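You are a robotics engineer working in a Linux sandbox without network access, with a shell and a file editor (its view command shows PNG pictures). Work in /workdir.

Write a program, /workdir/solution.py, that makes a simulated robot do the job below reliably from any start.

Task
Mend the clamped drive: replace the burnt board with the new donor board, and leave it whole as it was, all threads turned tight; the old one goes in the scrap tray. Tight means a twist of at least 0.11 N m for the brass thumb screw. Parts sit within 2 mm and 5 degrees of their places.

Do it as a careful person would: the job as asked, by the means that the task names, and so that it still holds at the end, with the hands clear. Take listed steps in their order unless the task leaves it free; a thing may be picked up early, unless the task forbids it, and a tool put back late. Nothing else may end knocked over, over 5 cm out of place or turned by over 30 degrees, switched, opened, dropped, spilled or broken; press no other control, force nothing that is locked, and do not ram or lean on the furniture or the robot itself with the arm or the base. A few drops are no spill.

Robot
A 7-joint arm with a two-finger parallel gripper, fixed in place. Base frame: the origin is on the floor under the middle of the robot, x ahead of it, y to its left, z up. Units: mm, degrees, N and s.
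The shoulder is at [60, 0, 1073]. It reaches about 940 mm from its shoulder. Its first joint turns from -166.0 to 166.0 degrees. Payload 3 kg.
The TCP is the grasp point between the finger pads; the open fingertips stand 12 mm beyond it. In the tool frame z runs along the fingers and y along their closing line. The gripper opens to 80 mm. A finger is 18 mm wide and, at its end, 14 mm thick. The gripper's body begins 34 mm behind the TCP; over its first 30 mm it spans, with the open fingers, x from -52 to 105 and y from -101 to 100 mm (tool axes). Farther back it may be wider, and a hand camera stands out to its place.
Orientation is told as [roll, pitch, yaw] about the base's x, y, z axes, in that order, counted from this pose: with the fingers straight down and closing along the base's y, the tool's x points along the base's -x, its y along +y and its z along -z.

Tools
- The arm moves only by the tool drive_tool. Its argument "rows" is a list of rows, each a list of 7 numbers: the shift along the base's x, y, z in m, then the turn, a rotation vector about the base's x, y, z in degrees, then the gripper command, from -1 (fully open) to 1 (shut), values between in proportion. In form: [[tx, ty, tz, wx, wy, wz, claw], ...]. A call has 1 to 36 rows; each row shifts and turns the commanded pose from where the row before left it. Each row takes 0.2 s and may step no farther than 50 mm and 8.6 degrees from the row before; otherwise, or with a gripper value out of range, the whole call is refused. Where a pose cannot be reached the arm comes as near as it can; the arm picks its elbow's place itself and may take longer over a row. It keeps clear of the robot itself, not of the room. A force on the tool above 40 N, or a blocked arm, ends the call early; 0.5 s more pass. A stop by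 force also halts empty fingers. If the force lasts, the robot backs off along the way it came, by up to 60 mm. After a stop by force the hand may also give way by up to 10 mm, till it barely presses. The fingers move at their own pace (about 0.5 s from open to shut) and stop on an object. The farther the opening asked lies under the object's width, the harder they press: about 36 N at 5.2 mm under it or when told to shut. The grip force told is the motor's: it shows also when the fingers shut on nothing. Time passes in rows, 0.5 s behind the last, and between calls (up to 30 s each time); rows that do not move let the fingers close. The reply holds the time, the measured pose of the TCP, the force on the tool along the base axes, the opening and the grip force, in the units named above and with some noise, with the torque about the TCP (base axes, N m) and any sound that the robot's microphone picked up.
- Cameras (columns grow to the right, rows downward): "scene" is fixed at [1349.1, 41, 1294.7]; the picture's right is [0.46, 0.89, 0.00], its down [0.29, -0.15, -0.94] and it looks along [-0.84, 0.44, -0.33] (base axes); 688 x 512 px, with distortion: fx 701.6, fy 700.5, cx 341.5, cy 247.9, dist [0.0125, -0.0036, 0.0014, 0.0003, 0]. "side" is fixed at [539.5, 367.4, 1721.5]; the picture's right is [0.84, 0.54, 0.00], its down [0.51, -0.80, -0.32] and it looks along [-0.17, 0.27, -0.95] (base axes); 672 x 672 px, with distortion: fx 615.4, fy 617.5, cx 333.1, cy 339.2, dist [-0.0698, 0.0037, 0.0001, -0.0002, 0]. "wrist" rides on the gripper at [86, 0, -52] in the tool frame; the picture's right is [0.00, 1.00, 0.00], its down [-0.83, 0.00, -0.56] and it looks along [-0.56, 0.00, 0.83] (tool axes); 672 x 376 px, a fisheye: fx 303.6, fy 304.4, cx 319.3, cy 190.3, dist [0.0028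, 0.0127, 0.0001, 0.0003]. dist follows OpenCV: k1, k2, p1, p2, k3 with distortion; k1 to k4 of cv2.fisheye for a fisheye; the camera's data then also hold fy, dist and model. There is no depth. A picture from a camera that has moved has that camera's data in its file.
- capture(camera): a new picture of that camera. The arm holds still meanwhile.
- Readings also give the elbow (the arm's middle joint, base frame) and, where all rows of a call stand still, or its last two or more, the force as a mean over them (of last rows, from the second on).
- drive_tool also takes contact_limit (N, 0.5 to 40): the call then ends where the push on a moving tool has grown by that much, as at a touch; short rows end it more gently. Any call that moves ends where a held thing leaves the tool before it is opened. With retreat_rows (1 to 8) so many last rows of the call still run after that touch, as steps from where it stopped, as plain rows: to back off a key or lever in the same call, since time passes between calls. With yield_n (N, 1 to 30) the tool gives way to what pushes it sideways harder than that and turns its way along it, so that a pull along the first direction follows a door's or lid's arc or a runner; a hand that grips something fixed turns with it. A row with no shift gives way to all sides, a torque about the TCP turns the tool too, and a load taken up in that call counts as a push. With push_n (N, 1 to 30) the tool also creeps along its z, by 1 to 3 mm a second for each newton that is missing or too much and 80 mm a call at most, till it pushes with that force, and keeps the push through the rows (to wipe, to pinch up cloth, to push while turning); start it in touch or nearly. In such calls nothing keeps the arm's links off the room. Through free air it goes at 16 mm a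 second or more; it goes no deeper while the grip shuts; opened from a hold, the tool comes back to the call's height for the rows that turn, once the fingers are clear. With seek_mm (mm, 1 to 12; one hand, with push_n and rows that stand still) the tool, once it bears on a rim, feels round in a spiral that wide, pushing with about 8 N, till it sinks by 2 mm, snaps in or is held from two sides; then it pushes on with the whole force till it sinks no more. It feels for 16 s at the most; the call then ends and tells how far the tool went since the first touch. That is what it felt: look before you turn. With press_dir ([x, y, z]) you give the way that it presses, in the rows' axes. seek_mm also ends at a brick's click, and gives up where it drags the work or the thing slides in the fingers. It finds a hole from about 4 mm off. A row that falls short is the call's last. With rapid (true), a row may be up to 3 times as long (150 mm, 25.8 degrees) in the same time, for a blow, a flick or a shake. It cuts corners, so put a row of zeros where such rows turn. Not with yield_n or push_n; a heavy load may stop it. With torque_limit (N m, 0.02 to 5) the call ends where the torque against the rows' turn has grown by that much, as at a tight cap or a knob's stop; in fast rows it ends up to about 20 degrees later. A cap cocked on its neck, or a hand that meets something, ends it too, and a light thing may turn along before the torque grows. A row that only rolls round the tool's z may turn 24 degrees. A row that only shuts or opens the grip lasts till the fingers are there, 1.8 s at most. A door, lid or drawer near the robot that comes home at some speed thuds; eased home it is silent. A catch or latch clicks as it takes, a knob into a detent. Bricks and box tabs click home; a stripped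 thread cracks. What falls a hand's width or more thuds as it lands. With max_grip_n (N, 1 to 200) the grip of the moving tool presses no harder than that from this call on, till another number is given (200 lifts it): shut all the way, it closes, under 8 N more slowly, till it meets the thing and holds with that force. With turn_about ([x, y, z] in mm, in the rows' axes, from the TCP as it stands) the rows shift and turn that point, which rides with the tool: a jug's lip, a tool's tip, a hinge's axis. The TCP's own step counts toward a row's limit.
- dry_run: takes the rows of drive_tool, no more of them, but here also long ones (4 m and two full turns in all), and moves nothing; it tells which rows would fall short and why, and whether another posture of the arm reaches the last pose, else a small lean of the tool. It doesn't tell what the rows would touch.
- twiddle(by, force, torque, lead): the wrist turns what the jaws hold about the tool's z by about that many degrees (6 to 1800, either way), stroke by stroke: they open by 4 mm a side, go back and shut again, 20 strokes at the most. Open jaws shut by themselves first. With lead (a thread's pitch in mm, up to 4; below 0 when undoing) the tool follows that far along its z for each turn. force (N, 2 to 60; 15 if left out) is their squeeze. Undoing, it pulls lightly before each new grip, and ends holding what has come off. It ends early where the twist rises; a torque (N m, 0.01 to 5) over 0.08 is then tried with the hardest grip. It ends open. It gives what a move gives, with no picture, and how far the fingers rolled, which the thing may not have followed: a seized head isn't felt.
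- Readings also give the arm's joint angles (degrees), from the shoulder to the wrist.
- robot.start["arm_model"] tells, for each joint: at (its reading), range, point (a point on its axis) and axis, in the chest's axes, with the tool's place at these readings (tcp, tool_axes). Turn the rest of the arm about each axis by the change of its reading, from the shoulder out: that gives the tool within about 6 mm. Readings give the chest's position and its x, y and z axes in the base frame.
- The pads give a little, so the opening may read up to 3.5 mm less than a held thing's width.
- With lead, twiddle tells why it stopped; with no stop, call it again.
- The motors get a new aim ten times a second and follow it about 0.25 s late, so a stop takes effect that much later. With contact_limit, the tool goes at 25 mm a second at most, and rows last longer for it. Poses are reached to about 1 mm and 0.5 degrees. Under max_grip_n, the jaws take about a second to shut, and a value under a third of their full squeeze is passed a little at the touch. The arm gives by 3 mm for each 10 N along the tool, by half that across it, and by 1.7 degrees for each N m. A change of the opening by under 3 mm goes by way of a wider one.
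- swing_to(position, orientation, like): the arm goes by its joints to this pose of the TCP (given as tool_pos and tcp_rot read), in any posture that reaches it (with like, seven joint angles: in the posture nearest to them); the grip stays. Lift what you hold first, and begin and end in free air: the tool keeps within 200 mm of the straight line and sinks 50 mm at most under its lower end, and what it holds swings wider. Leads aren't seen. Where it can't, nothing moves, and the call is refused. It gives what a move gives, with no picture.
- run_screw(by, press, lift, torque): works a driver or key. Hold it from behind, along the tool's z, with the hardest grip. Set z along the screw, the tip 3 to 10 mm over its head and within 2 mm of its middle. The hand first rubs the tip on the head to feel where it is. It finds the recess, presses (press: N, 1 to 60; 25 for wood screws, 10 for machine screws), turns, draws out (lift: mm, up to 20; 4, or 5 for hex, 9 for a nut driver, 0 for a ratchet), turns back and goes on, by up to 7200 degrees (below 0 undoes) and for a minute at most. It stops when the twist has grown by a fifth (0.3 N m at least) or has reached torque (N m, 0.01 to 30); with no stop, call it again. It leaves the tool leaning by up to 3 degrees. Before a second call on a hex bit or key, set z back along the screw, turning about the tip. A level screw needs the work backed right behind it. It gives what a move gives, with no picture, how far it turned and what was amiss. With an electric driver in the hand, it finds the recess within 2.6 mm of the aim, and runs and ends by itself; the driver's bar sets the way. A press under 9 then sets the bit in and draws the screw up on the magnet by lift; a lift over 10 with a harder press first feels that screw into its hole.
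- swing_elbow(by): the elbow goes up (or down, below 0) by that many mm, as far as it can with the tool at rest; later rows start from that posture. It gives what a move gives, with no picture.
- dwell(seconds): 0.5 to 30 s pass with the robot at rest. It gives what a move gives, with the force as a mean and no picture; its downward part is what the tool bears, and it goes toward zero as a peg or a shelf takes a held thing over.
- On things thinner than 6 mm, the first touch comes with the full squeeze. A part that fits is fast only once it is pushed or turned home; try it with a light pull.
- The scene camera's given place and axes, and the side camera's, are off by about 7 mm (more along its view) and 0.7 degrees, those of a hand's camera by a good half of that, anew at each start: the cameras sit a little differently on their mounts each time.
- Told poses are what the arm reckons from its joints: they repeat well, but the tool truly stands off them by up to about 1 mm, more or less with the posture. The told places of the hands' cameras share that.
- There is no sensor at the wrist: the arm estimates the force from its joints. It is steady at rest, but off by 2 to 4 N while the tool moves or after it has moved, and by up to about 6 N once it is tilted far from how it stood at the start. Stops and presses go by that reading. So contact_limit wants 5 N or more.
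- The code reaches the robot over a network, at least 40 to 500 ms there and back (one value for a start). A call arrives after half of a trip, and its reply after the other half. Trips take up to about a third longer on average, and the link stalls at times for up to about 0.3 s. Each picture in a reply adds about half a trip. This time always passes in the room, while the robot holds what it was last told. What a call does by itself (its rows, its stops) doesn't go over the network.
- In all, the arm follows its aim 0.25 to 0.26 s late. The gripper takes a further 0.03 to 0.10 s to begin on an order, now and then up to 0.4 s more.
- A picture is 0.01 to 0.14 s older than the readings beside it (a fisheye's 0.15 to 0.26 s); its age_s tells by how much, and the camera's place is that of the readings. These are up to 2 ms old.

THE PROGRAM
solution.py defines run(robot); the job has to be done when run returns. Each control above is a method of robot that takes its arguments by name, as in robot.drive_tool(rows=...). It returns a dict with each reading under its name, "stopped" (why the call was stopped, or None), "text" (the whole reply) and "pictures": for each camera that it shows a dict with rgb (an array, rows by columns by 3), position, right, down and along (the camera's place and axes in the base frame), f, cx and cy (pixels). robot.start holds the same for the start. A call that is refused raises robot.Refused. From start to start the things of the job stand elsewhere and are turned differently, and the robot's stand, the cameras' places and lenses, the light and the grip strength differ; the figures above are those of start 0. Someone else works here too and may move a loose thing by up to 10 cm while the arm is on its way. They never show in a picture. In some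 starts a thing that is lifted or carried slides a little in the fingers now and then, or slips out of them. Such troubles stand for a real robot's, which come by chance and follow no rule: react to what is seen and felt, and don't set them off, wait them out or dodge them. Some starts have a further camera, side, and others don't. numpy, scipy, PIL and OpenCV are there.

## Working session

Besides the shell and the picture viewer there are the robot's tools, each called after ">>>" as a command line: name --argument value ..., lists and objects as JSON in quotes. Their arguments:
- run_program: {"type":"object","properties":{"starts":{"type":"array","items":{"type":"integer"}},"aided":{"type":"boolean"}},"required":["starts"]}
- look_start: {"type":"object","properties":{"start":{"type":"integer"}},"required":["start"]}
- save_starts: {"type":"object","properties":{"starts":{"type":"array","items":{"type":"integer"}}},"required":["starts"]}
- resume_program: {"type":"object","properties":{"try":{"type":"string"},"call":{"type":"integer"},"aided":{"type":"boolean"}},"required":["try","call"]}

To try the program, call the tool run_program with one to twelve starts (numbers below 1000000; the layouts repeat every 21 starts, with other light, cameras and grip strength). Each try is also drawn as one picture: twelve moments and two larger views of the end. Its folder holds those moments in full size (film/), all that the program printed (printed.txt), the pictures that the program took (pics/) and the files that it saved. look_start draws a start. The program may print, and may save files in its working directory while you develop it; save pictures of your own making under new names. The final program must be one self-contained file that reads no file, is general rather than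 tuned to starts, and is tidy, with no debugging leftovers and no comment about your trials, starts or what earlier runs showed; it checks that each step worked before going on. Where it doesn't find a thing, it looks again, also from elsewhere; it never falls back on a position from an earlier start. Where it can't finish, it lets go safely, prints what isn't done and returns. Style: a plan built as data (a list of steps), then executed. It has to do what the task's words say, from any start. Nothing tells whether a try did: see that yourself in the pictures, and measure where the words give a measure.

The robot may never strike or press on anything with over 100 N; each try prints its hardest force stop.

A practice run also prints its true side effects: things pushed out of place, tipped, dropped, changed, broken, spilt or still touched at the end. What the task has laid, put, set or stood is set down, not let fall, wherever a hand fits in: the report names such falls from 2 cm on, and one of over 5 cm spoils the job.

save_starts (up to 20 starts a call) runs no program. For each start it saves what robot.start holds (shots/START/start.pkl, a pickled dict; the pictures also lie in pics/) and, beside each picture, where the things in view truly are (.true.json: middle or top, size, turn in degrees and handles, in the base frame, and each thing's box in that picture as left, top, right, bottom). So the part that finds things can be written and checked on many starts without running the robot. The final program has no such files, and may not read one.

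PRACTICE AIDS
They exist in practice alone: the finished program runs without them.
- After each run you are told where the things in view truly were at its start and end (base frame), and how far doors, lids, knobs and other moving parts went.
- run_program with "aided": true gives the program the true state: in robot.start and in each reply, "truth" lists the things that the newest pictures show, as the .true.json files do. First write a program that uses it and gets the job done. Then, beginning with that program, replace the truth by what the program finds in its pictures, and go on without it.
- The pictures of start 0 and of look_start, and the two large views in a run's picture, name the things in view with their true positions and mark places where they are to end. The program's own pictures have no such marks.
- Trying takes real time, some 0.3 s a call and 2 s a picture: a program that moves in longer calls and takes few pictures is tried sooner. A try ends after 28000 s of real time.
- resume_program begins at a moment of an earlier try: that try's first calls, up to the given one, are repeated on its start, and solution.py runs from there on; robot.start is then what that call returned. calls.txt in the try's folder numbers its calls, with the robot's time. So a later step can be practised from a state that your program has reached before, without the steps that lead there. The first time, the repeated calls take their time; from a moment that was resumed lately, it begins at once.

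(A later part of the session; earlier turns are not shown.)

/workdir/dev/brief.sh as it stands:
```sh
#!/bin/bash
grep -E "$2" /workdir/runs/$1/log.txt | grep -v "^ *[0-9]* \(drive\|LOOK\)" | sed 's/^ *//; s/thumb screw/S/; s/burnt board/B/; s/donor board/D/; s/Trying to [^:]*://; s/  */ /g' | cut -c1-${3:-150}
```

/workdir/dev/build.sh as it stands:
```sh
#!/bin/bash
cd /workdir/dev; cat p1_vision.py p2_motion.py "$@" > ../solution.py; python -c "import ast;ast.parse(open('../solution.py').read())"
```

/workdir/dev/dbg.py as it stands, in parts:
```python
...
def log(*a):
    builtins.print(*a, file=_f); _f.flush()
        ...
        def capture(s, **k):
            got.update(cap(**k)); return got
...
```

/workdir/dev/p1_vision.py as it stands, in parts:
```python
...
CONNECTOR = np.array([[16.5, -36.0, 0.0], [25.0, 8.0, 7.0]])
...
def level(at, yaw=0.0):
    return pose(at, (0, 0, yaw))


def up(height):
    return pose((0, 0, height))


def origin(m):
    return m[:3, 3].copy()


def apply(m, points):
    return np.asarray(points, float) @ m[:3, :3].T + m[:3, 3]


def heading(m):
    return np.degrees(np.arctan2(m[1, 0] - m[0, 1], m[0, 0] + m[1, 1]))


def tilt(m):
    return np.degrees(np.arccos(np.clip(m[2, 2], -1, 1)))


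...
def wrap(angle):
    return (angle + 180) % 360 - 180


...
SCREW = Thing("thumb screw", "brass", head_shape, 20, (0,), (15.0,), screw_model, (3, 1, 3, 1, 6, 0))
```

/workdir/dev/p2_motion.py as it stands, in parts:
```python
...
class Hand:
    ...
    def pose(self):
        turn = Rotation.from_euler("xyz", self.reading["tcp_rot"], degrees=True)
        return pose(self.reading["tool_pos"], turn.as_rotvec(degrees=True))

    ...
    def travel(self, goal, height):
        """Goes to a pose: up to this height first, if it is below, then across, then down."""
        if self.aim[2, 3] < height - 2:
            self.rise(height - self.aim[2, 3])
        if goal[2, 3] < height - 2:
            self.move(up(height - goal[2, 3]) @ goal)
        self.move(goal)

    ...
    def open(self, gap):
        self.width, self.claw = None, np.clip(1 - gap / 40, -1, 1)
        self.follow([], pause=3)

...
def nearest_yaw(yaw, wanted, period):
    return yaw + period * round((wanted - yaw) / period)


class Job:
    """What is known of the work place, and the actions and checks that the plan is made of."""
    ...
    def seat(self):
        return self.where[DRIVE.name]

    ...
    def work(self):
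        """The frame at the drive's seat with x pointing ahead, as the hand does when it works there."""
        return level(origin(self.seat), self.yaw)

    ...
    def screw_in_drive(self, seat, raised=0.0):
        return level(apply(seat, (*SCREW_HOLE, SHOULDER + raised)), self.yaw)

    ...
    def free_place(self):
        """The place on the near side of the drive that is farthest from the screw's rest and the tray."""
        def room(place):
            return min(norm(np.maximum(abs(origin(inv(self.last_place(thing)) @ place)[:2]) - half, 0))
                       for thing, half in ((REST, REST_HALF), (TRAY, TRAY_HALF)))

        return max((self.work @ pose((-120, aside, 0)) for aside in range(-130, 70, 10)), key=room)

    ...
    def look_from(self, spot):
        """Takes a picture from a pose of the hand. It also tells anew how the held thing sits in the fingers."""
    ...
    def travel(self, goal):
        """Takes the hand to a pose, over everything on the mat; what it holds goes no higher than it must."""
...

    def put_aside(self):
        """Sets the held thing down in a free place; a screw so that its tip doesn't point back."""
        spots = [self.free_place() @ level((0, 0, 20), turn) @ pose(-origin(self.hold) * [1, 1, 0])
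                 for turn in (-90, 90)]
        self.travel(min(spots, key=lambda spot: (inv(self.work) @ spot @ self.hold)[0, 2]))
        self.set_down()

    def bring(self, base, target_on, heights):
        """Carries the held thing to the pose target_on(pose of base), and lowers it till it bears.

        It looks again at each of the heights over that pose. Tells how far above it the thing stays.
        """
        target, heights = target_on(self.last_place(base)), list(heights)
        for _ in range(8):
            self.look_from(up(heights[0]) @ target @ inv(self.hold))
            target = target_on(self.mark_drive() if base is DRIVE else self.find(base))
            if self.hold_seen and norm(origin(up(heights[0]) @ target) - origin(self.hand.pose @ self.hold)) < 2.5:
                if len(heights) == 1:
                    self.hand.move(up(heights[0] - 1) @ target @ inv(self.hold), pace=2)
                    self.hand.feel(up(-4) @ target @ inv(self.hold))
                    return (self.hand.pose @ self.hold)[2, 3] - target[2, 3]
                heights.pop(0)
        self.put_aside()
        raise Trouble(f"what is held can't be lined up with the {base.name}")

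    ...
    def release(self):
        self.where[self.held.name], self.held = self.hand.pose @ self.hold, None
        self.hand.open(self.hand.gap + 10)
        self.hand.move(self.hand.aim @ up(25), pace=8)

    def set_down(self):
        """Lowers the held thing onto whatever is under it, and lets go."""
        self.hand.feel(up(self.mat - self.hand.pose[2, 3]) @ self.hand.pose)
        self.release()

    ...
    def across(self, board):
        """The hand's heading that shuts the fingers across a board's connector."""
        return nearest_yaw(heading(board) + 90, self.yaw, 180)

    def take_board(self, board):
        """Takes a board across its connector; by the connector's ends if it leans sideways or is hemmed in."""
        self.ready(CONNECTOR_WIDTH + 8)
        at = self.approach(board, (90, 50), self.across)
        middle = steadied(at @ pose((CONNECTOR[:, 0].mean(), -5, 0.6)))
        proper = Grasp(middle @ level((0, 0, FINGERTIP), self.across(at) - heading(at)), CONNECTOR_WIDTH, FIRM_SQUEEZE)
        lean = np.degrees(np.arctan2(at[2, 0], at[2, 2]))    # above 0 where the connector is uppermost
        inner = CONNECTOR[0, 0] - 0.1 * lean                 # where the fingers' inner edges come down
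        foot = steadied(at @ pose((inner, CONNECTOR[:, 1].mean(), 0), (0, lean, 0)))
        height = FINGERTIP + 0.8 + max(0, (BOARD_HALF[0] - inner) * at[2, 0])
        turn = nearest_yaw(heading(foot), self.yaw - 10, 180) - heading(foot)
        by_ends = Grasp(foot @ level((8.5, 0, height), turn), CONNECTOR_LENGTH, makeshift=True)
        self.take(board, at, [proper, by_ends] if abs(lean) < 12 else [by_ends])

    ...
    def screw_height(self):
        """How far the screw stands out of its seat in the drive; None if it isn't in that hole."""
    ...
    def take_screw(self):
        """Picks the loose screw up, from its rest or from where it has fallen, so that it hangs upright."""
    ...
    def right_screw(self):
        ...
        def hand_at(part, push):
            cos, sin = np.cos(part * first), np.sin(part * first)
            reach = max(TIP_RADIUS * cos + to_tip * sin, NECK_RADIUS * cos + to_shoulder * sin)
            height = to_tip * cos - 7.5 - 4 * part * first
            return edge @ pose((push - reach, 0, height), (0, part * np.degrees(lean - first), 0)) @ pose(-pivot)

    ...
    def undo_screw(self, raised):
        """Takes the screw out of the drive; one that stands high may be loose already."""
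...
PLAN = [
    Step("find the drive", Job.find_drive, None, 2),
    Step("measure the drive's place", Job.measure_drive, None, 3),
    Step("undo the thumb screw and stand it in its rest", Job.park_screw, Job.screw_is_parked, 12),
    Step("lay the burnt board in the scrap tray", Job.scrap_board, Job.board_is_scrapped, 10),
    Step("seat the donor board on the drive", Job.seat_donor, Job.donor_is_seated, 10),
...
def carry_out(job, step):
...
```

>>> run_program --starts '[21,22,24,27]' --aided true

```text
start 21: the program ran to its end; ended at 616 s after 323 calls; force stops 0; side effects: none; picture: runs/032_start21/film.png
truly, at the start (base frame, mm): donor board middle [203.0, 577.0, 770.0], turned -8.0 degrees; brass thumb screw middle [397.0, 633.0, 795.0], turned 0.0 degrees; burnt board middle [395.0, 635.0, 790.0], turned 0.0 degrees; scrap tray top [527.0, 540.0, 756.0], turned 0.0 degrees; screw rest middle [330.0, 490.0, 759.0], turned 0.0 degrees; scrap tray middle [527.0, 540.0, 763.0], turned 0.0 degrees; board rest middle [203.0, 577.0, 759.0], turned -8.0 degrees
truly, at the end (base frame, mm): donor board middle [242.0, 590.0, 771.0], turned -8.0 degrees; brass thumb screw middle [330.0, 491.0, 773.0], turned -144.0 degrees; burnt board middle [516.0, 540.0, 760.0], turned 0.0 degrees; scrap tray top [527.0, 540.0, 756.0], turned 0.0 degrees; screw rest middle [330.0, 490.0, 759.0], turned 0.0 degrees; scrap tray middle [527.0, 540.0, 763.0], turned 0.0 degrees; board rest middle [203.0, 577.0, 759.0], turned -8.0 degrees; yellow cloth middle [683.0, 565.0, 768.0], its own corners [[764.0, 545.0, 757.0], [705.0, 510.0, 751.0], [618.0, 481.0, 757.0], [687.0, 695.0, 751.0]], 35% lying open
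Trying to undo the thumb screw and stand it in its rest: injected slip.
Trying to lay the burnt board in the scrap tray: injected slip.
Trying to lay the burnt board in the scrap tray: the burnt board had to be moved to a free place first.
Trying to seat the donor board on the drive: injected slip.
Trying to seat the donor board on the drive: the fingers can't get down at the donor board.
Trying to seat the donor board on the drive: the fingers can't get down at the donor board.
Trying to seat the donor board on the drive: the fingers can't get down at the donor board.
Trying to seat the donor board on the drive: the fingers can't get down at the donor board.
Trying to seat the donor board on the drive: the fingers can't get down at the donor board.
Trying to seat the donor board on the drive: the fingers can't get down at the donor board.
Trying to seat the donor board on the drive: the fingers can't get down at the donor board.
Trying to seat the donor board on the drive: the fingers can't get down at the donor board.
Trying to seat the donor board on the drive: the fingers can't get down at the donor board.
Not done: seat the donor board on the drive; turn the thumb screw in; tighten the thumb screw.

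start 22: the program ran to its end; ended at 817 s after 330 calls; force stops 0; side effects: none; picture: runs/032_start22/film.png
truly, at the start (base frame, mm): donor board middle [258.0, 595.0, 770.0], turned -10.0 degrees; brass thumb screw middle [447.0, 633.0, 795.0], turned 0.0 degrees; burnt board middle [445.0, 635.0, 790.0], turned 0.0 degrees; scrap tray top [577.0, 540.0, 756.0], turned 0.0 degrees; screw rest middle [380.0, 490.0, 759.0], turned 0.0 degrees; board rest middle [258.0, 595.0, 759.0], turned -10.0 degrees; scrap tray middle [577.0, 540.0, 763.0], turned 0.0 degrees
truly, at the end (base frame, mm): donor board middle [445.0, 635.0, 790.0], turned 0.0 degrees; brass thumb screw middle [447.0, 633.0, 795.0], turned -15.0 degrees; burnt board middle [570.0, 539.0, 760.0], turned 0.0 degrees; scrap tray top [577.0, 540.0, 756.0], turned 0.0 degrees; screw rest middle [380.0, 490.0, 759.0], turned 0.0 degrees; scrap tray middle [577.0, 540.0, 763.0], turned 0.0 degrees; board rest middle [258.0, 595.0, 759.0], turned -10.0 degrees; yellow cloth middle [733.0, 565.0, 768.0], its own corners [[814.0, 545.0, 757.0], [755.0, 510.0, 751.0], [668.0, 481.0, 757.0], [737.0, 695.0, 751.0]], 35% lying open
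Trying to undo the thumb screw and stand it in its rest: injected slip.
Trying to undo the thumb screw and stand it in its rest: the thumb screw had to be moved to a free place first.
Trying to lay the burnt board in the scrap tray: injected slip.
Trying to seat the donor board on the drive: injected slip.
Trying to seat the donor board on the drive: the fingers can't get down at the donor board.
Trying to seat the donor board on the drive: the donor board had to be moved to a free place first.
Trying to seat the donor board on the drive: what is held can't be lined up with the drive.
Trying to turn the thumb screw in: injected slip.
The drive is mended.

start 24: the program ran to its end; ended at 1263 s after 643 calls; force stops 0; side effects: none; picture: runs/032_start24/film.png
truly, at the start (base frame, mm): donor board middle [243.0, 624.0, 770.0], turned -15.0 degrees; brass thumb screw middle [447.0, 683.0, 795.0], turned 0.0 degrees; burnt board middle [445.0, 685.0, 790.0], turned 0.0 degrees; scrap tray top [577.0, 590.0, 756.0], turned 0.0 degrees; screw rest middle [380.0, 540.0, 759.0], turned 0.0 degrees; scrap tray middle [577.0, 590.0, 763.0], turned 0.0 degrees
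truly, at the end (base frame, mm): donor board middle [445.0, 685.0, 790.0], turned 0.0 degrees; brass thumb screw middle [447.0, 683.0, 795.0], turned -176.0 degrees; burnt board middle [567.0, 589.0, 760.0], turned 0.0 degrees; scrap tray top [577.0, 590.0, 756.0], turned 0.0 degrees; screw rest middle [380.0, 540.0, 759.0], turned 0.0 degrees; scrap tray middle [577.0, 590.0, 763.0], turned 0.0 degrees; board rest middle [243.0, 624.0, 759.0], turned -15.0 degrees; yellow cloth middle [733.0, 614.0, 768.0], its own corners [[815.0, 595.0, 757.0], [756.0, 559.0, 751.0], [668.0, 531.0, 757.0], [737.0, 745.0, 751.0]], 35% lying open
Trying to undo the thumb screw and stand it in its rest: injected slip.
Trying to lay the burnt board in the scrap tray: injected slip.
Trying to lay the burnt board in the scrap tray: the fingers can't get down at the burnt board.
Trying to lay the burnt board in the scrap tray: the fingers can't get down at the burnt board.
Trying to lay the burnt board in the scrap tray: the fingers can't get down at the burnt board.
Trying to lay the burnt board in the scrap tray: the fingers can't get down at the burnt board.
Trying to lay the burnt board in the scrap tray: the fingers can't get down at the burnt board.
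Trying to lay the burnt board in the scrap tray: the burnt board had to be moved to a free place first.
Trying to seat the donor board on the drive: injected slip.
Trying to seat the donor board on the drive: the donor board had to be moved to a free place first.
Trying to turn the thumb screw in: injected slip.
Trying to turn the thumb screw in: what is held can't be lined up with the drive.
Trying to turn the thumb screw in: what is held can't be lined up with the drive.
Trying to turn the thumb screw in: the thumb screw had to be moved to a free place first.
Trying to turn the thumb screw in: the thumb screw had to be pushed over first.
Trying to turn the thumb screw in: what is held can't be lined up with the drive.
Trying to turn the thumb screw in: it slipped out of the fingers.
Trying to turn the thumb screw in: it slipped out of the fingers.
The drive is mended.

start 27: the program ran to its end; ended at 1071 s after 450 calls; force stops 0; side effects: none; picture: runs/032_start27/film.png
truly, at the start (base frame, mm): donor board middle [243.0, 574.0, 770.0], turned -20.0 degrees; brass thumb screw middle [447.0, 633.0, 795.0], turned 0.0 degrees; burnt board middle [445.0, 635.0, 790.0], turned 0.0 degrees; scrap tray top [577.0, 540.0, 756.0], turned 0.0 degrees; screw rest middle [380.0, 490.0, 759.0], turned 0.0 degrees; board rest middle [243.0, 574.0, 759.0], turned -20.0 degrees; scrap tray middle [577.0, 540.0, 763.0], turned 0.0 degrees; ribbed case lid middle [55.0, 635.0, 758.0], turned 12.0 degrees; blue corner bumper middle [-20.0, 506.0, 758.0], turned 4.0 degrees
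truly, at the end (base frame, mm): donor board middle [445.0, 635.0, 790.0], turned 0.0 degrees; brass thumb screw middle [447.0, 633.0, 795.0], turned 76.0 degrees; burnt board middle [570.0, 540.0, 760.0], turned 0.0 degrees; scrap tray top [577.0, 540.0, 756.0], turned 0.0 degrees; screw rest middle [380.0, 490.0, 759.0], turned 0.0 degrees; scrap tray middle [577.0, 540.0, 763.0], turned 0.0 degrees; board rest middle [243.0, 574.0, 759.0], turned -20.0 degrees; yellow cloth middle [733.0, 564.0, 768.0], its own corners [[815.0, 545.0, 757.0], [756.0, 509.0, 751.0], [668.0, 481.0, 757.0], [737.0, 695.0, 751.0]], 35% lying open; leaflet middle [370.0, 946.0, 883.0], turned 0.0 degrees
Trying to undo the thumb screw and stand it in its rest: injected slip.
Trying to lay the burnt board in the scrap tray: injected slip.
Trying to lay the burnt board in the scrap tray: the burnt board had to be moved to a free place first.
Trying to seat the donor board on the drive: injected slip.
Trying to turn the thumb screw in: injected slip.
Trying to turn the thumb screw in: the thumb screw had to be moved to a free place first.
Trying to turn the thumb screw in: what is held can't be lined up with the drive.
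Trying to turn the thumb screw in: what is held can't be lined up with the drive.
Trying to turn the thumb screw in: the thumb screw had to be moved to a free place first.
Trying to turn the thumb screw in: the thumb screw had to be pushed over first.
The drive is mended.
```

```bash
cd /workdir/dev; S='s/<park_screw//; s/<take_screw//; s/<seat_donor//; s/<take_board//; s/<scrap_board//; s/stopped in row/row/; s/: the force on the tool changed.*//; s/ Mz [-0-9.]*//; s/ drive / /'; echo 21; sed -n '/INJECT donor/,$p' ../runs/032_start21/log.txt | grep -E "SEES|take<|take t" | grep -v ready | head -14 | sed "$S" | cut -c1-170; echo 22;  sed -n '/INJECT donor/,/INJECT thumb/p' ../runs/032_start22/log.txt | grep -E "SEES|PRINT|HOLD" | sed "$S" | cut -c1-150 | awk 'NR<=4 || NR>=9' | head -20; for s in 24 27; do echo $s; ./brief.sh 032_start$s 'FALLEN|HOLD thumb|PRINT' 170 | awk '/HOLD/{n++; if(n>2) next} !/HOLD/{n=0} {print}' | tail -26; done
```

```text
21
      SEES donor board True q1.00 [241.62 589.94 769.97] y-8.4 t3.0 true [242.0, 590.0, 771.0] y-8 t2 0.2s
      SEES donor board True q1.00 [241.34 589.5  770.87] y-8.3 t2.7 true [242.0, 590.0, 771.0] y-8 t2 0.0s
      SEES donor board True q1.00 [241.49 589.4  771.03] y-8.2 t2.3 true [242.0, 590.0, 771.0] y-8 t2 0.0s
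167 take t368 [258.6, 581.3, 831.5] [-2.2, -0.3, 81.8] g 16.8 F [1.4, -0.4, 1.3]  
168 take t370 [260.5, 581.6, 793.8] [-2.2, -0.3, 81.8] g 16.8 F [1.0, -0.1, 2.1]  
169 feel<take t371 [260.8, 581.3, 792.5] [-2.2, -0.3, 81.8] g 16.8 F [0.4, -0.2, 2.5] row 3
170 feel<take t372 [260.8, 581.2, 792.5] [-2.3, -0.3, 81.8] g 16.8 F [0.6, -0.3, 2.4] row 3
173 take t378 [264.4, 572.2, 831.8] [-0.2, 0.1, -8.2] g 52.0 F [0.5, 0.3, 0.6]  
174 take t381 [263.7, 572.2, 794.9] [0.1, 0.0, -8.0] g 52.0 F [1.0, -0.1, 0.9]  
175 feel<take t382 [263.7, 572.6, 793.1] [0.2, 0.0, -8.1] g 52.0 F [1.1, 0.0, 1.5] row 3
176 feel<take t384 [263.8, 572.5, 792.9] [0.5, 0.0, -8.0] g 52.0 F [0.5, -0.6, 2.0] row 3
177 rise<back_off<take t385 [263.8, 571.9, 800.3] [0.4, 0.0, -8.0] g 52.0 F [0.9, 0.1, -0.1]  
      SEES donor board True q1.00 [241.22 589.48 771.01] y-8.3 t2.5 true [242.0, 590.0, 771.0] y-8 t2 0.0s
      SEES donor board True q1.00 [241.41 589.7  770.96] y-8.3 t2.2 true [242.0, 590.0, 771.0] y-8 t2 0.0s
22
PRINT Trying to seat the donor board on the drive: injected slip.
      SEES donor board True q0.92 [283.97 596.56 768.32] y-0.4 t20.8 true [283.0, 596.0, 768.0] y0 t22 0.2s
      SEES donor board True q1.00 [283.59 596.31 768.55] y-0.5 t21.3 true [283.0, 596.0, 768.0] y0 t22 0.0s
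      SEES donor board True q1.00 [283.71 596.17 768.88] y-0.6 t21.4 true [283.0, 596.0, 768.0] y0 t22 0.0s
      SEES donor board True q1.00 [469.26 516.49 756.67] y-179.4 t0.9 true [469.0, 516.0, 756.0] y-179 t0 0.0s
      SEES donor board True q0.97 [469.22 516.46 756.68] y-179.3 t0.2 true [469.0, 516.0, 756.0] y-179 t0 0.0s
      SEES donor board True q1.00 [468.79 516.64 756.71] y-179.3 t0.1 true [469.0, 516.0, 756.0] y-179 t0 0.0s
      HOLD donor board True q0.90 [ -5.78 -20.46 -12.81] [90.34 -0.54 -0.41] at [442.44 634.3  804.77] y2.3 t0.7 true [444.0, 633.0, 804.0] y2 t0
      HOLD donor board True q0.88 [ -5.77 -20.45 -12.79] [90.38 -0.6  -0.46] at [444.5  634.04 804.5 ] y1.2 t0.5 true [444.0, 634.0, 804.0] y1 t0
      HOLD donor board True q0.90 [ -5.82 -20.45 -12.77] [90.4  -0.67 -0.43] at [444.19 634.5  803.57] y1.2 t0.4 true [445.0, 634.0, 803.0] y1 t0
      HOLD donor board True q0.92 [ -5.8  -20.45 -12.78] [90.39 -0.66 -0.43] at [444.3  634.49 803.62] y1.2 t0.5 true [445.0, 634.0, 803.0] y1 t0
      HOLD donor board True q0.90 [ -5.82 -20.45 -12.76] [90.41 -0.67 -0.41] at [444.3  634.21 802.44] y1.2 t0.5 true [445.0, 634.0, 802.0] y1 t0
      HOLD donor board True q0.92 [ -5.81 -20.44 -12.76] [90.43 -0.66 -0.41] at [444.22 634.61 802.46] y0.8 t0.4 true [445.0, 634.0, 802.0] y1 t1
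      HOLD donor board True q0.92 [ -5.82 -20.45 -12.77] [90.42 -0.65 -0.4 ] at [444.4  634.26 802.34] y0.9 t0.3 true [445.0, 634.0, 802.0] y1 t1
      HOLD donor board True q0.92 [ -5.83 -20.44 -12.75] [90.44 -0.69 -0.41] at [444.42 634.87 801.32] y0.9 t0.4 true [445.0, 634.0, 801.0] y1 t1
PRINT Trying to seat the donor board on the drive: what is held can't be lined up with the drive.
      SEES donor board True q0.97 [466.02 514.78 756.3 ] y90.5 t0.2 true [466.0, 515.0, 756.0] y90 t0 0.0s
      SEES donor board True q1.00 [466.08 514.52 756.53] y90.5 t0.2 true [466.0, 515.0, 756.0] y90 t0 0.0s
      HOLD donor board True q1.00 [ -5.19 -20.53 -12.67] [90.42 -0.07 -0.66] at [446.68 636.17 805.87] y0.6 t0.6 true [447.0, 635.0, 804.0] y0 t0
      HOLD donor board True q1.00 [ -5.26 -20.49 -12.61] [90.39 -0.1  -0.62] at [446.03 635.78 799.03] y0.1 t0.2 true [446.0, 635.0, 798.0] y0 t1
24
PRINT the donor board had to be moved to a free place first.
PRINT injected slip.
FALLEN 3 [437.99 566.41 768.29] q0.89 [433.68 566.55 761.92] y15.4 t89.1 axis 15 true [435.0, 567.0, 761.0] y106 t90
HOLD S False q0.51 [ 0.4 0.27 -2.13] [0. 0. 0.] at [446.88 682.38 809.77] y89.7 t0.2 true [447.0, 679.0, 802.0] y-38 t14
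HOLD S False q0.51 [ 0.4 0.27 -2.13] [0. 0. 0.] at [446.86 682.38 809.87] y89.7 t0.1 true [447.0, 679.0, 802.0] y-38 t14
PRINT what is held can't be lined up with the drive.
FALLEN 3 [449.28 563.22 762.26] q0.90 [453.52 563.81 759.32] y-179.2 t67.5 axis -179 true [454.0, 563.0, 759.0] y-111 t64
HOLD S True q0.91 [-2.94 0.43 -2.03] [ 0. -7.04 -0.07] at [445.84 682.14 809.06] y89.5 t7.0 true [447.0, 682.0, 809.0] y-39 t8
HOLD S True q0.81 [-4.09 0.57 -1.83] [ 0.02 -10.63 -0.53] at [445.62 683.13 810.72] y89.6 t5.2 true [446.0, 683.0, 809.0] y-39 t3
PRINT what is held can't be lined up with the drive.
FALLEN 3 [433.02 560.77 761.29] q0.86 [432.15 559.81 765.98] y58.6 t169.9 axis 59 true [433.0, 560.0, 764.0] y-38 t180
PRINT the thumb screw had to be moved to a free place first.
FALLEN 3 [462.54 564.84 762.24] q0.87 [462.33 564.54 765.45] y70.6 t170.9 axis 71 true [464.0, 565.0, 764.0] y-96 t180
PRINT the thumb screw had to be pushed over first.
FALLEN 3 [466.76 591.68 763.21] q0.92 [467.2 596.96 759.91] y-92.3 t63.1 axis -92 true [468.0, 596.0, 759.0] y59 t64
HOLD S True q0.77 [-4.51 0.57 -5.45] [ 0.04 -14.96 -0.21] at [446.79 680.73 807.17] y89.5 t14.8 true [447.0, 682.0, 806.0] y77 t13
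HOLD S False q0.86 [-4.51 0.57 -5.45] [ 0.04 -14.96 -0.21] at [446.29 680.89 807.71] y89.5 t8.9 true [447.0, 681.0, 807.0] y77 t7
PRINT what is held can't be lined up with the drive.
FALLEN 3 [471.96 566.55 759.75] q0.92 [467.67 565.88 759.9 ] y2.1 t67.9 axis 2 true [469.0, 566.0, 759.0] y146 t64
PRINT it slipped out of the fingers.
FALLEN 3 [428.08 588.7 762.38] q0.89 [425.5 592.33 761.82] y-52.4 t94.3 axis -52 true [426.0, 592.0, 761.0] y-163 t90
PRINT it slipped out of the fingers.
FALLEN 3 [397.33 586.16 761.16] q0.92 [395.33 582.59 759.62] y59.8 t68.3 axis 60 true [396.0, 583.0, 759.0] y-8 t64
HOLD S True q1.00 [-1.95 0.36 -1.44] [-0. 2.01 -0.08] at [445.99 680.53 810.16] y89.7 t2.0 true [447.0, 680.0, 810.0] y-138 t1
HOLD S True q0.95 [-1.97 0.35 -1.41] [-0. 1.89 -0.22] at [446.58 682.28 804.43] y89.6 t0.2 true [447.0, 682.0, 804.0] y-138 t0
PRINT The drive is mended.
27
PRINT injected slip.
HOLD S True q0.94 [ 0.59 0.07 -2.91] [-0. 0.14 -0.01] at [380.56 491.43 797.99] y90.2 t0.3 true [379.0, 490.0, 797.0] y179 t0
HOLD S True q0.94 [ 0.1 0.1 -2.56] [0. 0.4 0.05] at [381.32 489.74 783.84] y89.7 t0.5 true [380.0, 489.0, 783.0] y178 t0
PRINT injected slip.
PRINT the burnt board had to be moved to a free place first.
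PRINT injected slip.
PRINT injected slip.
FALLEN 3 [393.67 539.06 764.73] q0.90 [393.46 534.48 762.67] y84.7 t82.7 axis 85 true [393.0, 534.0, 761.0] y175 t90
PRINT the thumb screw had to be moved to a free place first.
FALLEN 3 [472.61 516.06 766.64] q0.87 [477.34 516.66 762.51] y179.7 t88.8 axis 180 true [477.0, 516.0, 761.0] y-90 t90
HOLD S False q0.71 [ 0.11 -0.67 -2.6 ] [0. 0. 0.] at [448.75 633.3 811.1 ] y89.5 t0.1 true [447.0, 631.0, 807.0] y4 t14
HOLD S False q0.71 [ 0.11 -0.67 -2.6 ] [0. 0. 0.] at [448.47 633.1 810.7 ] y89.7 t0.0 true [447.0, 631.0, 807.0] y4 t14
PRINT what is held can't be lined up with the drive.
FALLEN 3 [450.65 518.28 760.61] q0.92 [455.37 517.61 759.67] y175.8 t67.6 axis 176 true [454.0, 517.0, 759.0] y-88 t64
HOLD S True q0.79 [-1.99 0.16 -0.14] [ 0.01 -13.85 -0.28] at [446.8 634.64 812.31] y89.8 t13.7 true [446.0, 634.0, 812.0] y7 t10
HOLD S False q0.67 [-1.99 0.16 -0.14] [ 0.01 -13.85 -0.28] at [448.23 633.65 805.04] y89.7 t0.1 true [448.0, 633.0, 804.0] y8 t3
PRINT what is held can't be lined up with the drive.
FALLEN 3 [493.7 513.72 758.96] q0.85 [493.69 513.15 766.57] y5.1 t179.9 axis 5 true [493.0, 513.0, 764.0] y70 t180
PRINT the thumb screw had to be moved to a free place first.
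FALLEN 3 [463.69 515.9 760.58] q0.86 [464.33 514.57 766.66] y95.1 t169.1 axis 95 true [463.0, 516.0, 764.0] y-116 t180
PRINT the thumb screw had to be pushed over first.
FALLEN 3 [463.27 535.3 763.11] q0.91 [462.39 540.12 761.07] y-78.5 t73.9 axis -78 true [462.0, 539.0, 760.0] y153 t70
HOLD S True q0.90 [-2.82 0.13 -3.97] [ 0.01 -3.16 -0.21] at [448.57 631.27 808.65] y90.3 t3.3 true [448.0, 630.0, 808.0] y114 t4
HOLD S True q0.90 [-3.07 0.19 -3.79] [ 0.01 -3.34 -0.1 ] at [447.98 632.68 810.89] y89.9 t0.3 true [447.0, 632.0, 810.0] y114 t1
PRINT The drive is mended.
```

```bash
cd /workdir/dev; python - <<'E'
def sub(s, a, b):
    assert s.count(a) == 1, (s.count(a), a)
    return s.replace(a, b)
def cut(s, a, b, new):
    i = s.index(a); j = s.index(b, i); return s[:i] + new + s[j:]
p = open('p2_motion.py').read()
p = sub(p, "inner = CONNECTOR[0, 0] - 0.1 * lean                 # where", "inner = np.clip(7 - 0.3 * lean, 7, 20)               # where")
p = cut(p, "    def put_aside(self):", "    def bring(self", '''    def put_aside(self):
        """Sets the held thing down in a free place: a screw with its tip ahead, a board as on the drive."""
        axis, wanted = (2, -self.work[:3, 0]) if self.held is SCREW else (0, self.seat[:3, 0])
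        spots = [self.free_place() @ level((0, 0, 20), turn) @ pose(-origin(self.hold) * [1, 1, 0])
                 for turn in (0, -90, 90)]
        self.travel(max(spots, key=lambda spot: (spot @ self.hold)[:3, axis] @ wanted))
        self.set_down()

''')
p = sub(p, '''        """The hand's heading that shuts the fingers across a board's connector."""
        return nearest_yaw(heading(board) + 90, self.yaw, 180)
''', '''        """The hand's heading that shuts the fingers across a board's connector; as at the drive, if it can."""
        turn = wrap(heading(board) - heading(self.seat))
        return self.yaw + (turn if abs(turn) < 115 else wrap(turn + 180))
''')
p = sub(p, "height = to_tip * cos - 7.5 - 4 * part * first", "height = to_tip * cos - 9")
open('p2_motion.py', 'w').write(p)
E
cat > x5.py <<'E'

def run(robot):
    job = Job(robot); h = job.hand; rng = np.random.default_rng(int(robot.start['tool_pos'][0]))
    carry_out(job, PLAN[0]); carry_out(job, PLAN[1]); job.undo_screw(job.screw_height())
    def t(tag):
        s = [t for t in robot.capture(camera='wrist')['truth'] if t['name'] == 'brass thumb screw']
        if s: log('      TRUE', tag, apply(inv(h.pose), s[0]['centre']), 'tilt', s[0]['tilt'], 'F', h.reading['force'])
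    fol = h.follow
    def follow(path, pause=1, **lim):
        if lim.get('contact_limit') != 20: return fol(path, pause, **lim)
        t('begin'); log('      HOLD0', apply(job.hold, (0, 0, -12)), tilt(job.hold))
        for k in range(0, len(path), 8):
            fol(path[k:k + 8], pause, **lim); t('k%d' % k)
    h.follow = follow
    for cycle in range(7):
        if job.holding:
            if cycle % 2: job.put_aside()
            else:
                job.travel(job.free_place() @ level((10, 0, 25), rng.uniform(-60, 60)) @ pose(turn=(rng.uniform(-8, 8), rng.uniform(0, 12), 0))); job.release()
        log('CYCLE', cycle)
        for _ in range(5):
            try:
                job.take_screw(); job.look_from(up(12) @ job.screw_in_drive(job.seat, 12) @ inv(job.hold)); t('end'); break
            except Trouble as e: log('PRINT', e)
E
./build.sh dbg.py x5.py
```

```text
(no output)
```

>>> run_program --starts '[24]' --aided true

```text
start 24: the program ran to its end; ended at 1159 s after 724 calls; force stops 0; side effects: swap screw is still touched; picture: runs/033_start24/film.png
truly, at the start (base frame, mm): donor board middle [243.0, 624.0, 770.0], turned -15.0 degrees; brass thumb screw middle [447.0, 683.0, 795.0], turned 0.0 degrees; burnt board middle [445.0, 685.0, 790.0], turned 0.0 degrees; scrap tray top [577.0, 590.0, 756.0], turned 0.0 degrees; screw rest middle [380.0, 540.0, 759.0], turned 0.0 degrees; scrap tray middle [577.0, 590.0, 763.0], turned 0.0 degrees
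truly, at the end (base frame, mm): donor board middle [243.0, 624.0, 770.0], turned -15.0 degrees; brass thumb screw middle [448.0, 681.0, 819.0], turned 107.0 degrees; burnt board middle [445.0, 685.0, 790.0], turned 0.0 degrees; scrap tray top [577.0, 590.0, 756.0], turned 0.0 degrees; screw rest middle [380.0, 540.0, 759.0], turned 0.0 degrees; scrap tray middle [577.0, 590.0, 763.0], turned 0.0 degrees; board rest middle [243.0, 624.0, 759.0], turned -15.0 degrees; yellow cloth middle [733.0, 614.0, 768.0], its own corners [[815.0, 595.0, 757.0], [756.0, 559.0, 751.0], [668.0, 531.0, 757.0], [737.0, 745.0, 751.0]], 35% lying open; leaflet middle [355.0, 995.0, 883.0], turned 0.0 degrees; ribbed case lid middle [55.0, 685.0, 758.0], turned 12.0 degrees
```

```bash
cd /workdir/dev; ./brief.sh 033_start24 'CYCLE|TRUE|HOLD|PRINT' 110 | sed 's/ at .*//'
```

```text
CYCLE 0
PRINT the S had to be moved to a free place first
PRINT the S had to be pushed over first
TRUE begin [ 5.38 -0.33 -10.96] tilt 58 F [-0.6, -6.8, -1.2]
HOLD0 [ 6.43 0.05 -9.6 ] 62.3813860160017
TRUE k0 [ 3.98 -0.43 -12.21] tilt 47 F [0.1, -2.1, -2.4]
TRUE k8 [ 2.6 -0.53 -12.3 ] tilt 33 F [0.1, -2.9, -3.4]
TRUE k16 [ 0.58 -0.87 -13.9 ] tilt 19 F [-1.4, -4.7, -1.8]
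TRUE k24 [ -1.64 -0.69 -14.3 ] tilt 1 F [0.7, -4.0, -0.9]
HOLD S True q0.86 [-1.48 0.22 -1.93] [ 0. -0.54 -0.13]
TRUE end [ -1.43 0.27 -14.1 ] tilt 1 F [-0.6, 0.7, -2.4]
CYCLE 1
PRINT the S had to be pushed over first
PRINT it slipped out of the fingers
TRUE begin [ 6.98 -0.27 -11.72] tilt 68 F [-0.1, 2.1, -1.9]
HOLD0 [ 7.07 0.43 -10.94] 80.11367286190449
TRUE k0 [ 7.6 0.42 -12.66] tilt 65 F [0.2, -2.4, -3.4]
TRUE k8 [ 2.87 -0.17 -16.07] tilt 34 F [0.3, -3.0, -1.5]
TRUE k16 [ 2.4 0.03 -17.48] tilt 31 F [-0.1, -1.6, -1.6]
TRUE k24 [ -2.16 0.37 -18.78] tilt 9 F [1.5, -0.8, -1.6]
HOLD S True q0.81 [-3.29 0.24 -6.49] [ 0.02 -7.57 -0.26]
TRUE end [ -2.1 0.3 -17.8] tilt 9 F [1.7, 0.8, -1.9]
CYCLE 2
PRINT the S had to be moved to a free place first
PRINT the S had to be pushed over first
TRUE begin [ 6.63 0.05 -9.38] tilt 64 F [-0.6, 0.9, -0.6]
HOLD0 [ 6.73 0.12 -10.02] 62.93689569331889
TRUE k0 [ 5.42 0.17 -10.29] tilt 58 F [-0.8, -3.1, -3.7]
TRUE k8 [ 2.82 -0.14 -12.09] tilt 39 F [1.4, -2.1, -1.7]
TRUE k16 [ 0.92 0.15 -13.4 ] tilt 23 F [0.0, -3.9, 0.3]
TRUE k24 [ -1.2 -0.25 -13.9 ] tilt 7 F [0.0, -2.7, -1.2]
HOLD S False q0.75 [ 0.45 0.11 -1.86] [0. 0. 0.]
TRUE end [ -1.25 -0.13 -13.4 ] tilt 7 F [-0.6, 0.1, -1.9]
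CYCLE 3
PRINT the fingers shut to 0 mm on a thing of 18 mm
PRINT it slipped out of the fingers
PRINT the S had to be pushed over first
TRUE begin [ 7.09 -0.04 -6.94] tilt 59 F [1.1, 2.4, -0.9]
HOLD0 [ 7.6 0.1 -5.55] 97.07013780449586
TRUE k0 [ 6.81 -0.22 -6.72] tilt 66 F [1.2, 1.0, -1.1]
TRUE k8 [ 7.33 0.18 -6.8 ] tilt 73 F [0.5, -6.3, -0.4]
TRUE k16 [ 1.81 -0.5 -9.54] tilt 48 F [0.2, -5.9, 2.9]
TRUE k24 [ 1.31 0.03 -8.3 ] tilt 60 F [-0.7, -6.5, 1.1]
HOLD S False q0.52 [ 0.6 0.13 -1.47] [0. 0. 0.]
TRUE end [ 1.51 -0.29 -7.8 ] tilt 60 F [-0.1, 0.4, -0.7]
CYCLE 4
PRINT the S had to be pushed over first
TRUE begin [ 6.5 -0.54 -8.73] tilt 64 F [0.9, 0.7, 0.2]
HOLD0 [ 6.43 -0.46 -9.49] 63.050753776500656
TRUE k0 [ 5.53 0.16 -8.98] tilt 60 F [-0.2, -4.5, -1.1]
TRUE k8 [ 3.08 -0.18 -10.91] tilt 31 F [-1.3, -3.4, -1.8]
TRUE k16 [ 2.1 -0.4 -11.5] tilt 28 F [-0.2, -4.2, -0.3]
TRUE k24 [ -0.32 -0.6 -12.1 ] tilt 11 F [0.2, -4.4, 2.6]
HOLD S False q0.58 [ 0.15 -0.44 -1.35] [0. 0. 0.]
TRUE end [ -0.16 -0.06 -11. ] tilt 10 F [-0.6, -0.1, -1.3]
CYCLE 5
PRINT the S had to be moved to a free place first
PRINT the S had to be pushed over first
TRUE begin [ 6. 0.1 -9.7] tilt 64 F [-1.0, 0.4, -1.4]
HOLD0 [ 6.17 -0.12 -9.66] 62.66906408057538
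TRUE k0 [ 5.35 -0.3 -9.57] tilt 61 F [-1.5, -3.9, -3.2]
TRUE k8 [ 2.44 0.19 -11.89] tilt 35 F [0.5, -4.5, -2.3]
TRUE k16 [ 0.9 -0.26 -12.9 ] tilt 24 F [1.0, -4.4, -2.3]
TRUE k24 [ -1.42 -0.07 -13.6 ] tilt 7 F [0.5, -3.3, -1.2]
HOLD S True q0.79 [-2.7 0.2 -1.88] [ 0. -5.23 -0.11]
TRUE end [ -2.3 0.09 -13.8 ] tilt 6 F [0.9, 0.8, -2.7]
CYCLE 6
PRINT the S had to be moved to a free place first
PRINT the S had to be pushed over first
TRUE begin [ 5.99 0. -10.15] tilt 63 F [-0.7, 0.6, -1.9]
HOLD0 [ 6.15 -0.05 -10.48] 62.72654369185213
TRUE k0 [ 5.16 0.42 -11.07] tilt 58 F [-0.7, -4.7, -2.7]
TRUE k8 [ 2.88 0.18 -13.61] tilt 36 F [-0.6, -5.4, -2.0]
TRUE k16 [ 0.88 -0.3 -13.4 ] tilt 23 F [0.3, -6.7, -1.5]
TRUE k24 [ -1.75 -0.63 -13.89] tilt 3 F [0.7, -3.6, -0.4]
HOLD S False q0.75 [-0.12 -0.05 -2.3 ] [0. 0. 0.]
TRUE end [ -1.7 -0.56 -14. ] tilt 3 F [0.0, 0.7, -2.3]
```

```bash
cd /workdir/dev; S='s/<take_screw//; s/stopped in row/row/; s/: the force on the tool changed.*//; s/ Mz [-0-9.]*//; s/ drive / /';  grep -E -B7 "PRINT (it slipped|the fingers shut)" ../runs/033_start24/log.txt | grep -v LOOK | sed "$S" | cut -c1-160; grep -E "FALLEN" ../runs/033_start24/log.txt | sed -n '4,5p;10,11p' | cut -c1-170
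```

```text
157 feel<take t364 [464.8, 565.6, 778.8] [0.0, -0.1, 80.1] g 26.0 F [-0.3, 0.2, -0.6]  
158 grip<take t366 [464.8, 565.6, 778.8] [0.0, -0.1, 80.1] g 16.8 F [-0.2, 0.1, -0.5]  
159 rise<take t368 [464.7, 565.6, 786.2] [0.0, -0.1, 80.1] g 16.8 F [0.7, 1.1, -2.1]  
160 rise<right_screw t369 [464.5, 566.0, 822.6] [0.0, -0.1, 80.1] g 16.8 F [0.4, 1.6, -1.1]  
161 right_screw t371 [397.0, 621.1, 823.0] [0.1, -0.1, 89.8] g 16.8 F [1.1, 0.9, -0.3]  
163 open<right_screw t373 [397.5, 621.9, 799.1] [0.1, -0.1, 89.8] g 27.0 F [0.6, 0.7, -0.4]  
163 right_screw t373 [397.5, 621.9, 799.1] [0.1, -0.1, 89.8] g 27.0 F [0.6, 0.7, -0.4]  
PRINT it slipped out of the fingers
--
      FALLEN 3 [671.36 544.15 757.  ] q0.74 [681.6  523.36 835.53] y-169.6 t131.4 axis -170 true [424.0, 581.0, 764.0] y28 t180
348 open<ready<take t646 [635.8, 565.2, 837.3] [0.0, 0.1, 131.8] g 25.6 F [0.5, 1.1, -0.2]  
349 take t650 [675.8, 521.6, 886.4] [0.1, -0.2, 10.5] g 25.6 F [-1.1, 1.0, -1.4]  
350 take t652 [675.3, 521.6, 850.0] [-0.1, 0.1, 10.2] g 25.6 F [0.0, 2.0, -0.8]  
351 feel<take t655 [675.9, 520.9, 837.8] [0.0, -0.1, 10.2] g 25.6 F [-0.1, 1.6, -0.3]  
352 grip<take t657 [675.8, 521.0, 837.9] [-0.1, -0.1, 10.2] g 0.0 F [0.3, 1.5, -0.5]  
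353 open<grip<take t659 [675.8, 521.0, 837.9] [-0.1, -0.1, 10.2] g 26.0 F [0.4, 1.9, -0.5]  
PRINT the fingers shut to 0 mm on a thing of 18 mm
--
370 take t683 [423.3, 581.1, 775.8] [0.0, 0.0, 82.8] g 26.0 F [-1.1, 0.2, -0.7]  
371 feel<take t685 [423.5, 581.2, 764.9] [0.0, 0.0, 82.8] g 26.0 F [-0.1, 1.9, -1.2]  
372 grip<take t687 [423.5, 581.2, 764.9] [0.0, 0.0, 82.8] g 16.6 F [0.4, 1.0, -0.5]  
373 rise<take t688 [423.1, 581.3, 772.5] [0.0, 0.0, 82.8] g 16.6 F [0.9, 1.9, -2.2]  
374 rise<put_aside<take t690 [422.9, 581.3, 807.9] [0.0, 0.0, 82.8] g 16.6 F [-1.2, 1.4, -1.3]  
376 open<put_aside<take t695 [466.9, 565.1, 808.5] [0.2, 0.0, -179.7] g 27.0 F [-1.0, 1.3, -0.9]  
376 put_aside<take t695 [466.9, 565.1, 808.5] [0.2, 0.0, -179.7] g 27.0 F [-1.0, 1.3, -0.9]  
PRINT it slipped out of the fingers
      FALLEN 3 [464.14 564.95 776.47] q0.94 [464.57 564.52 777.87] y109.0 t167.7 axis 109 true [465.0, 565.0, 764.0] y20 t0
      FALLEN 3 [464.62 564.94 774.79] q0.93 [464.66 566.91 764.63] y-99.8 t9.9 axis -100 true [465.0, 565.0, 764.0] y20 t0
      FALLEN 3 [671.69 542.97 757.  ] q0.46 [670.89 550.17 775.33] y-78.5 t154.6 axis -78 true [470.0, 530.0, 764.0] y24 t180
      FALLEN 3 [ 97.03 712.42 763.86] q0.37 [ 97.79 704.59 764.74] y102.2 t104.6 axis 102 true [470.0, 530.0, 764.0] y24 t180
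```

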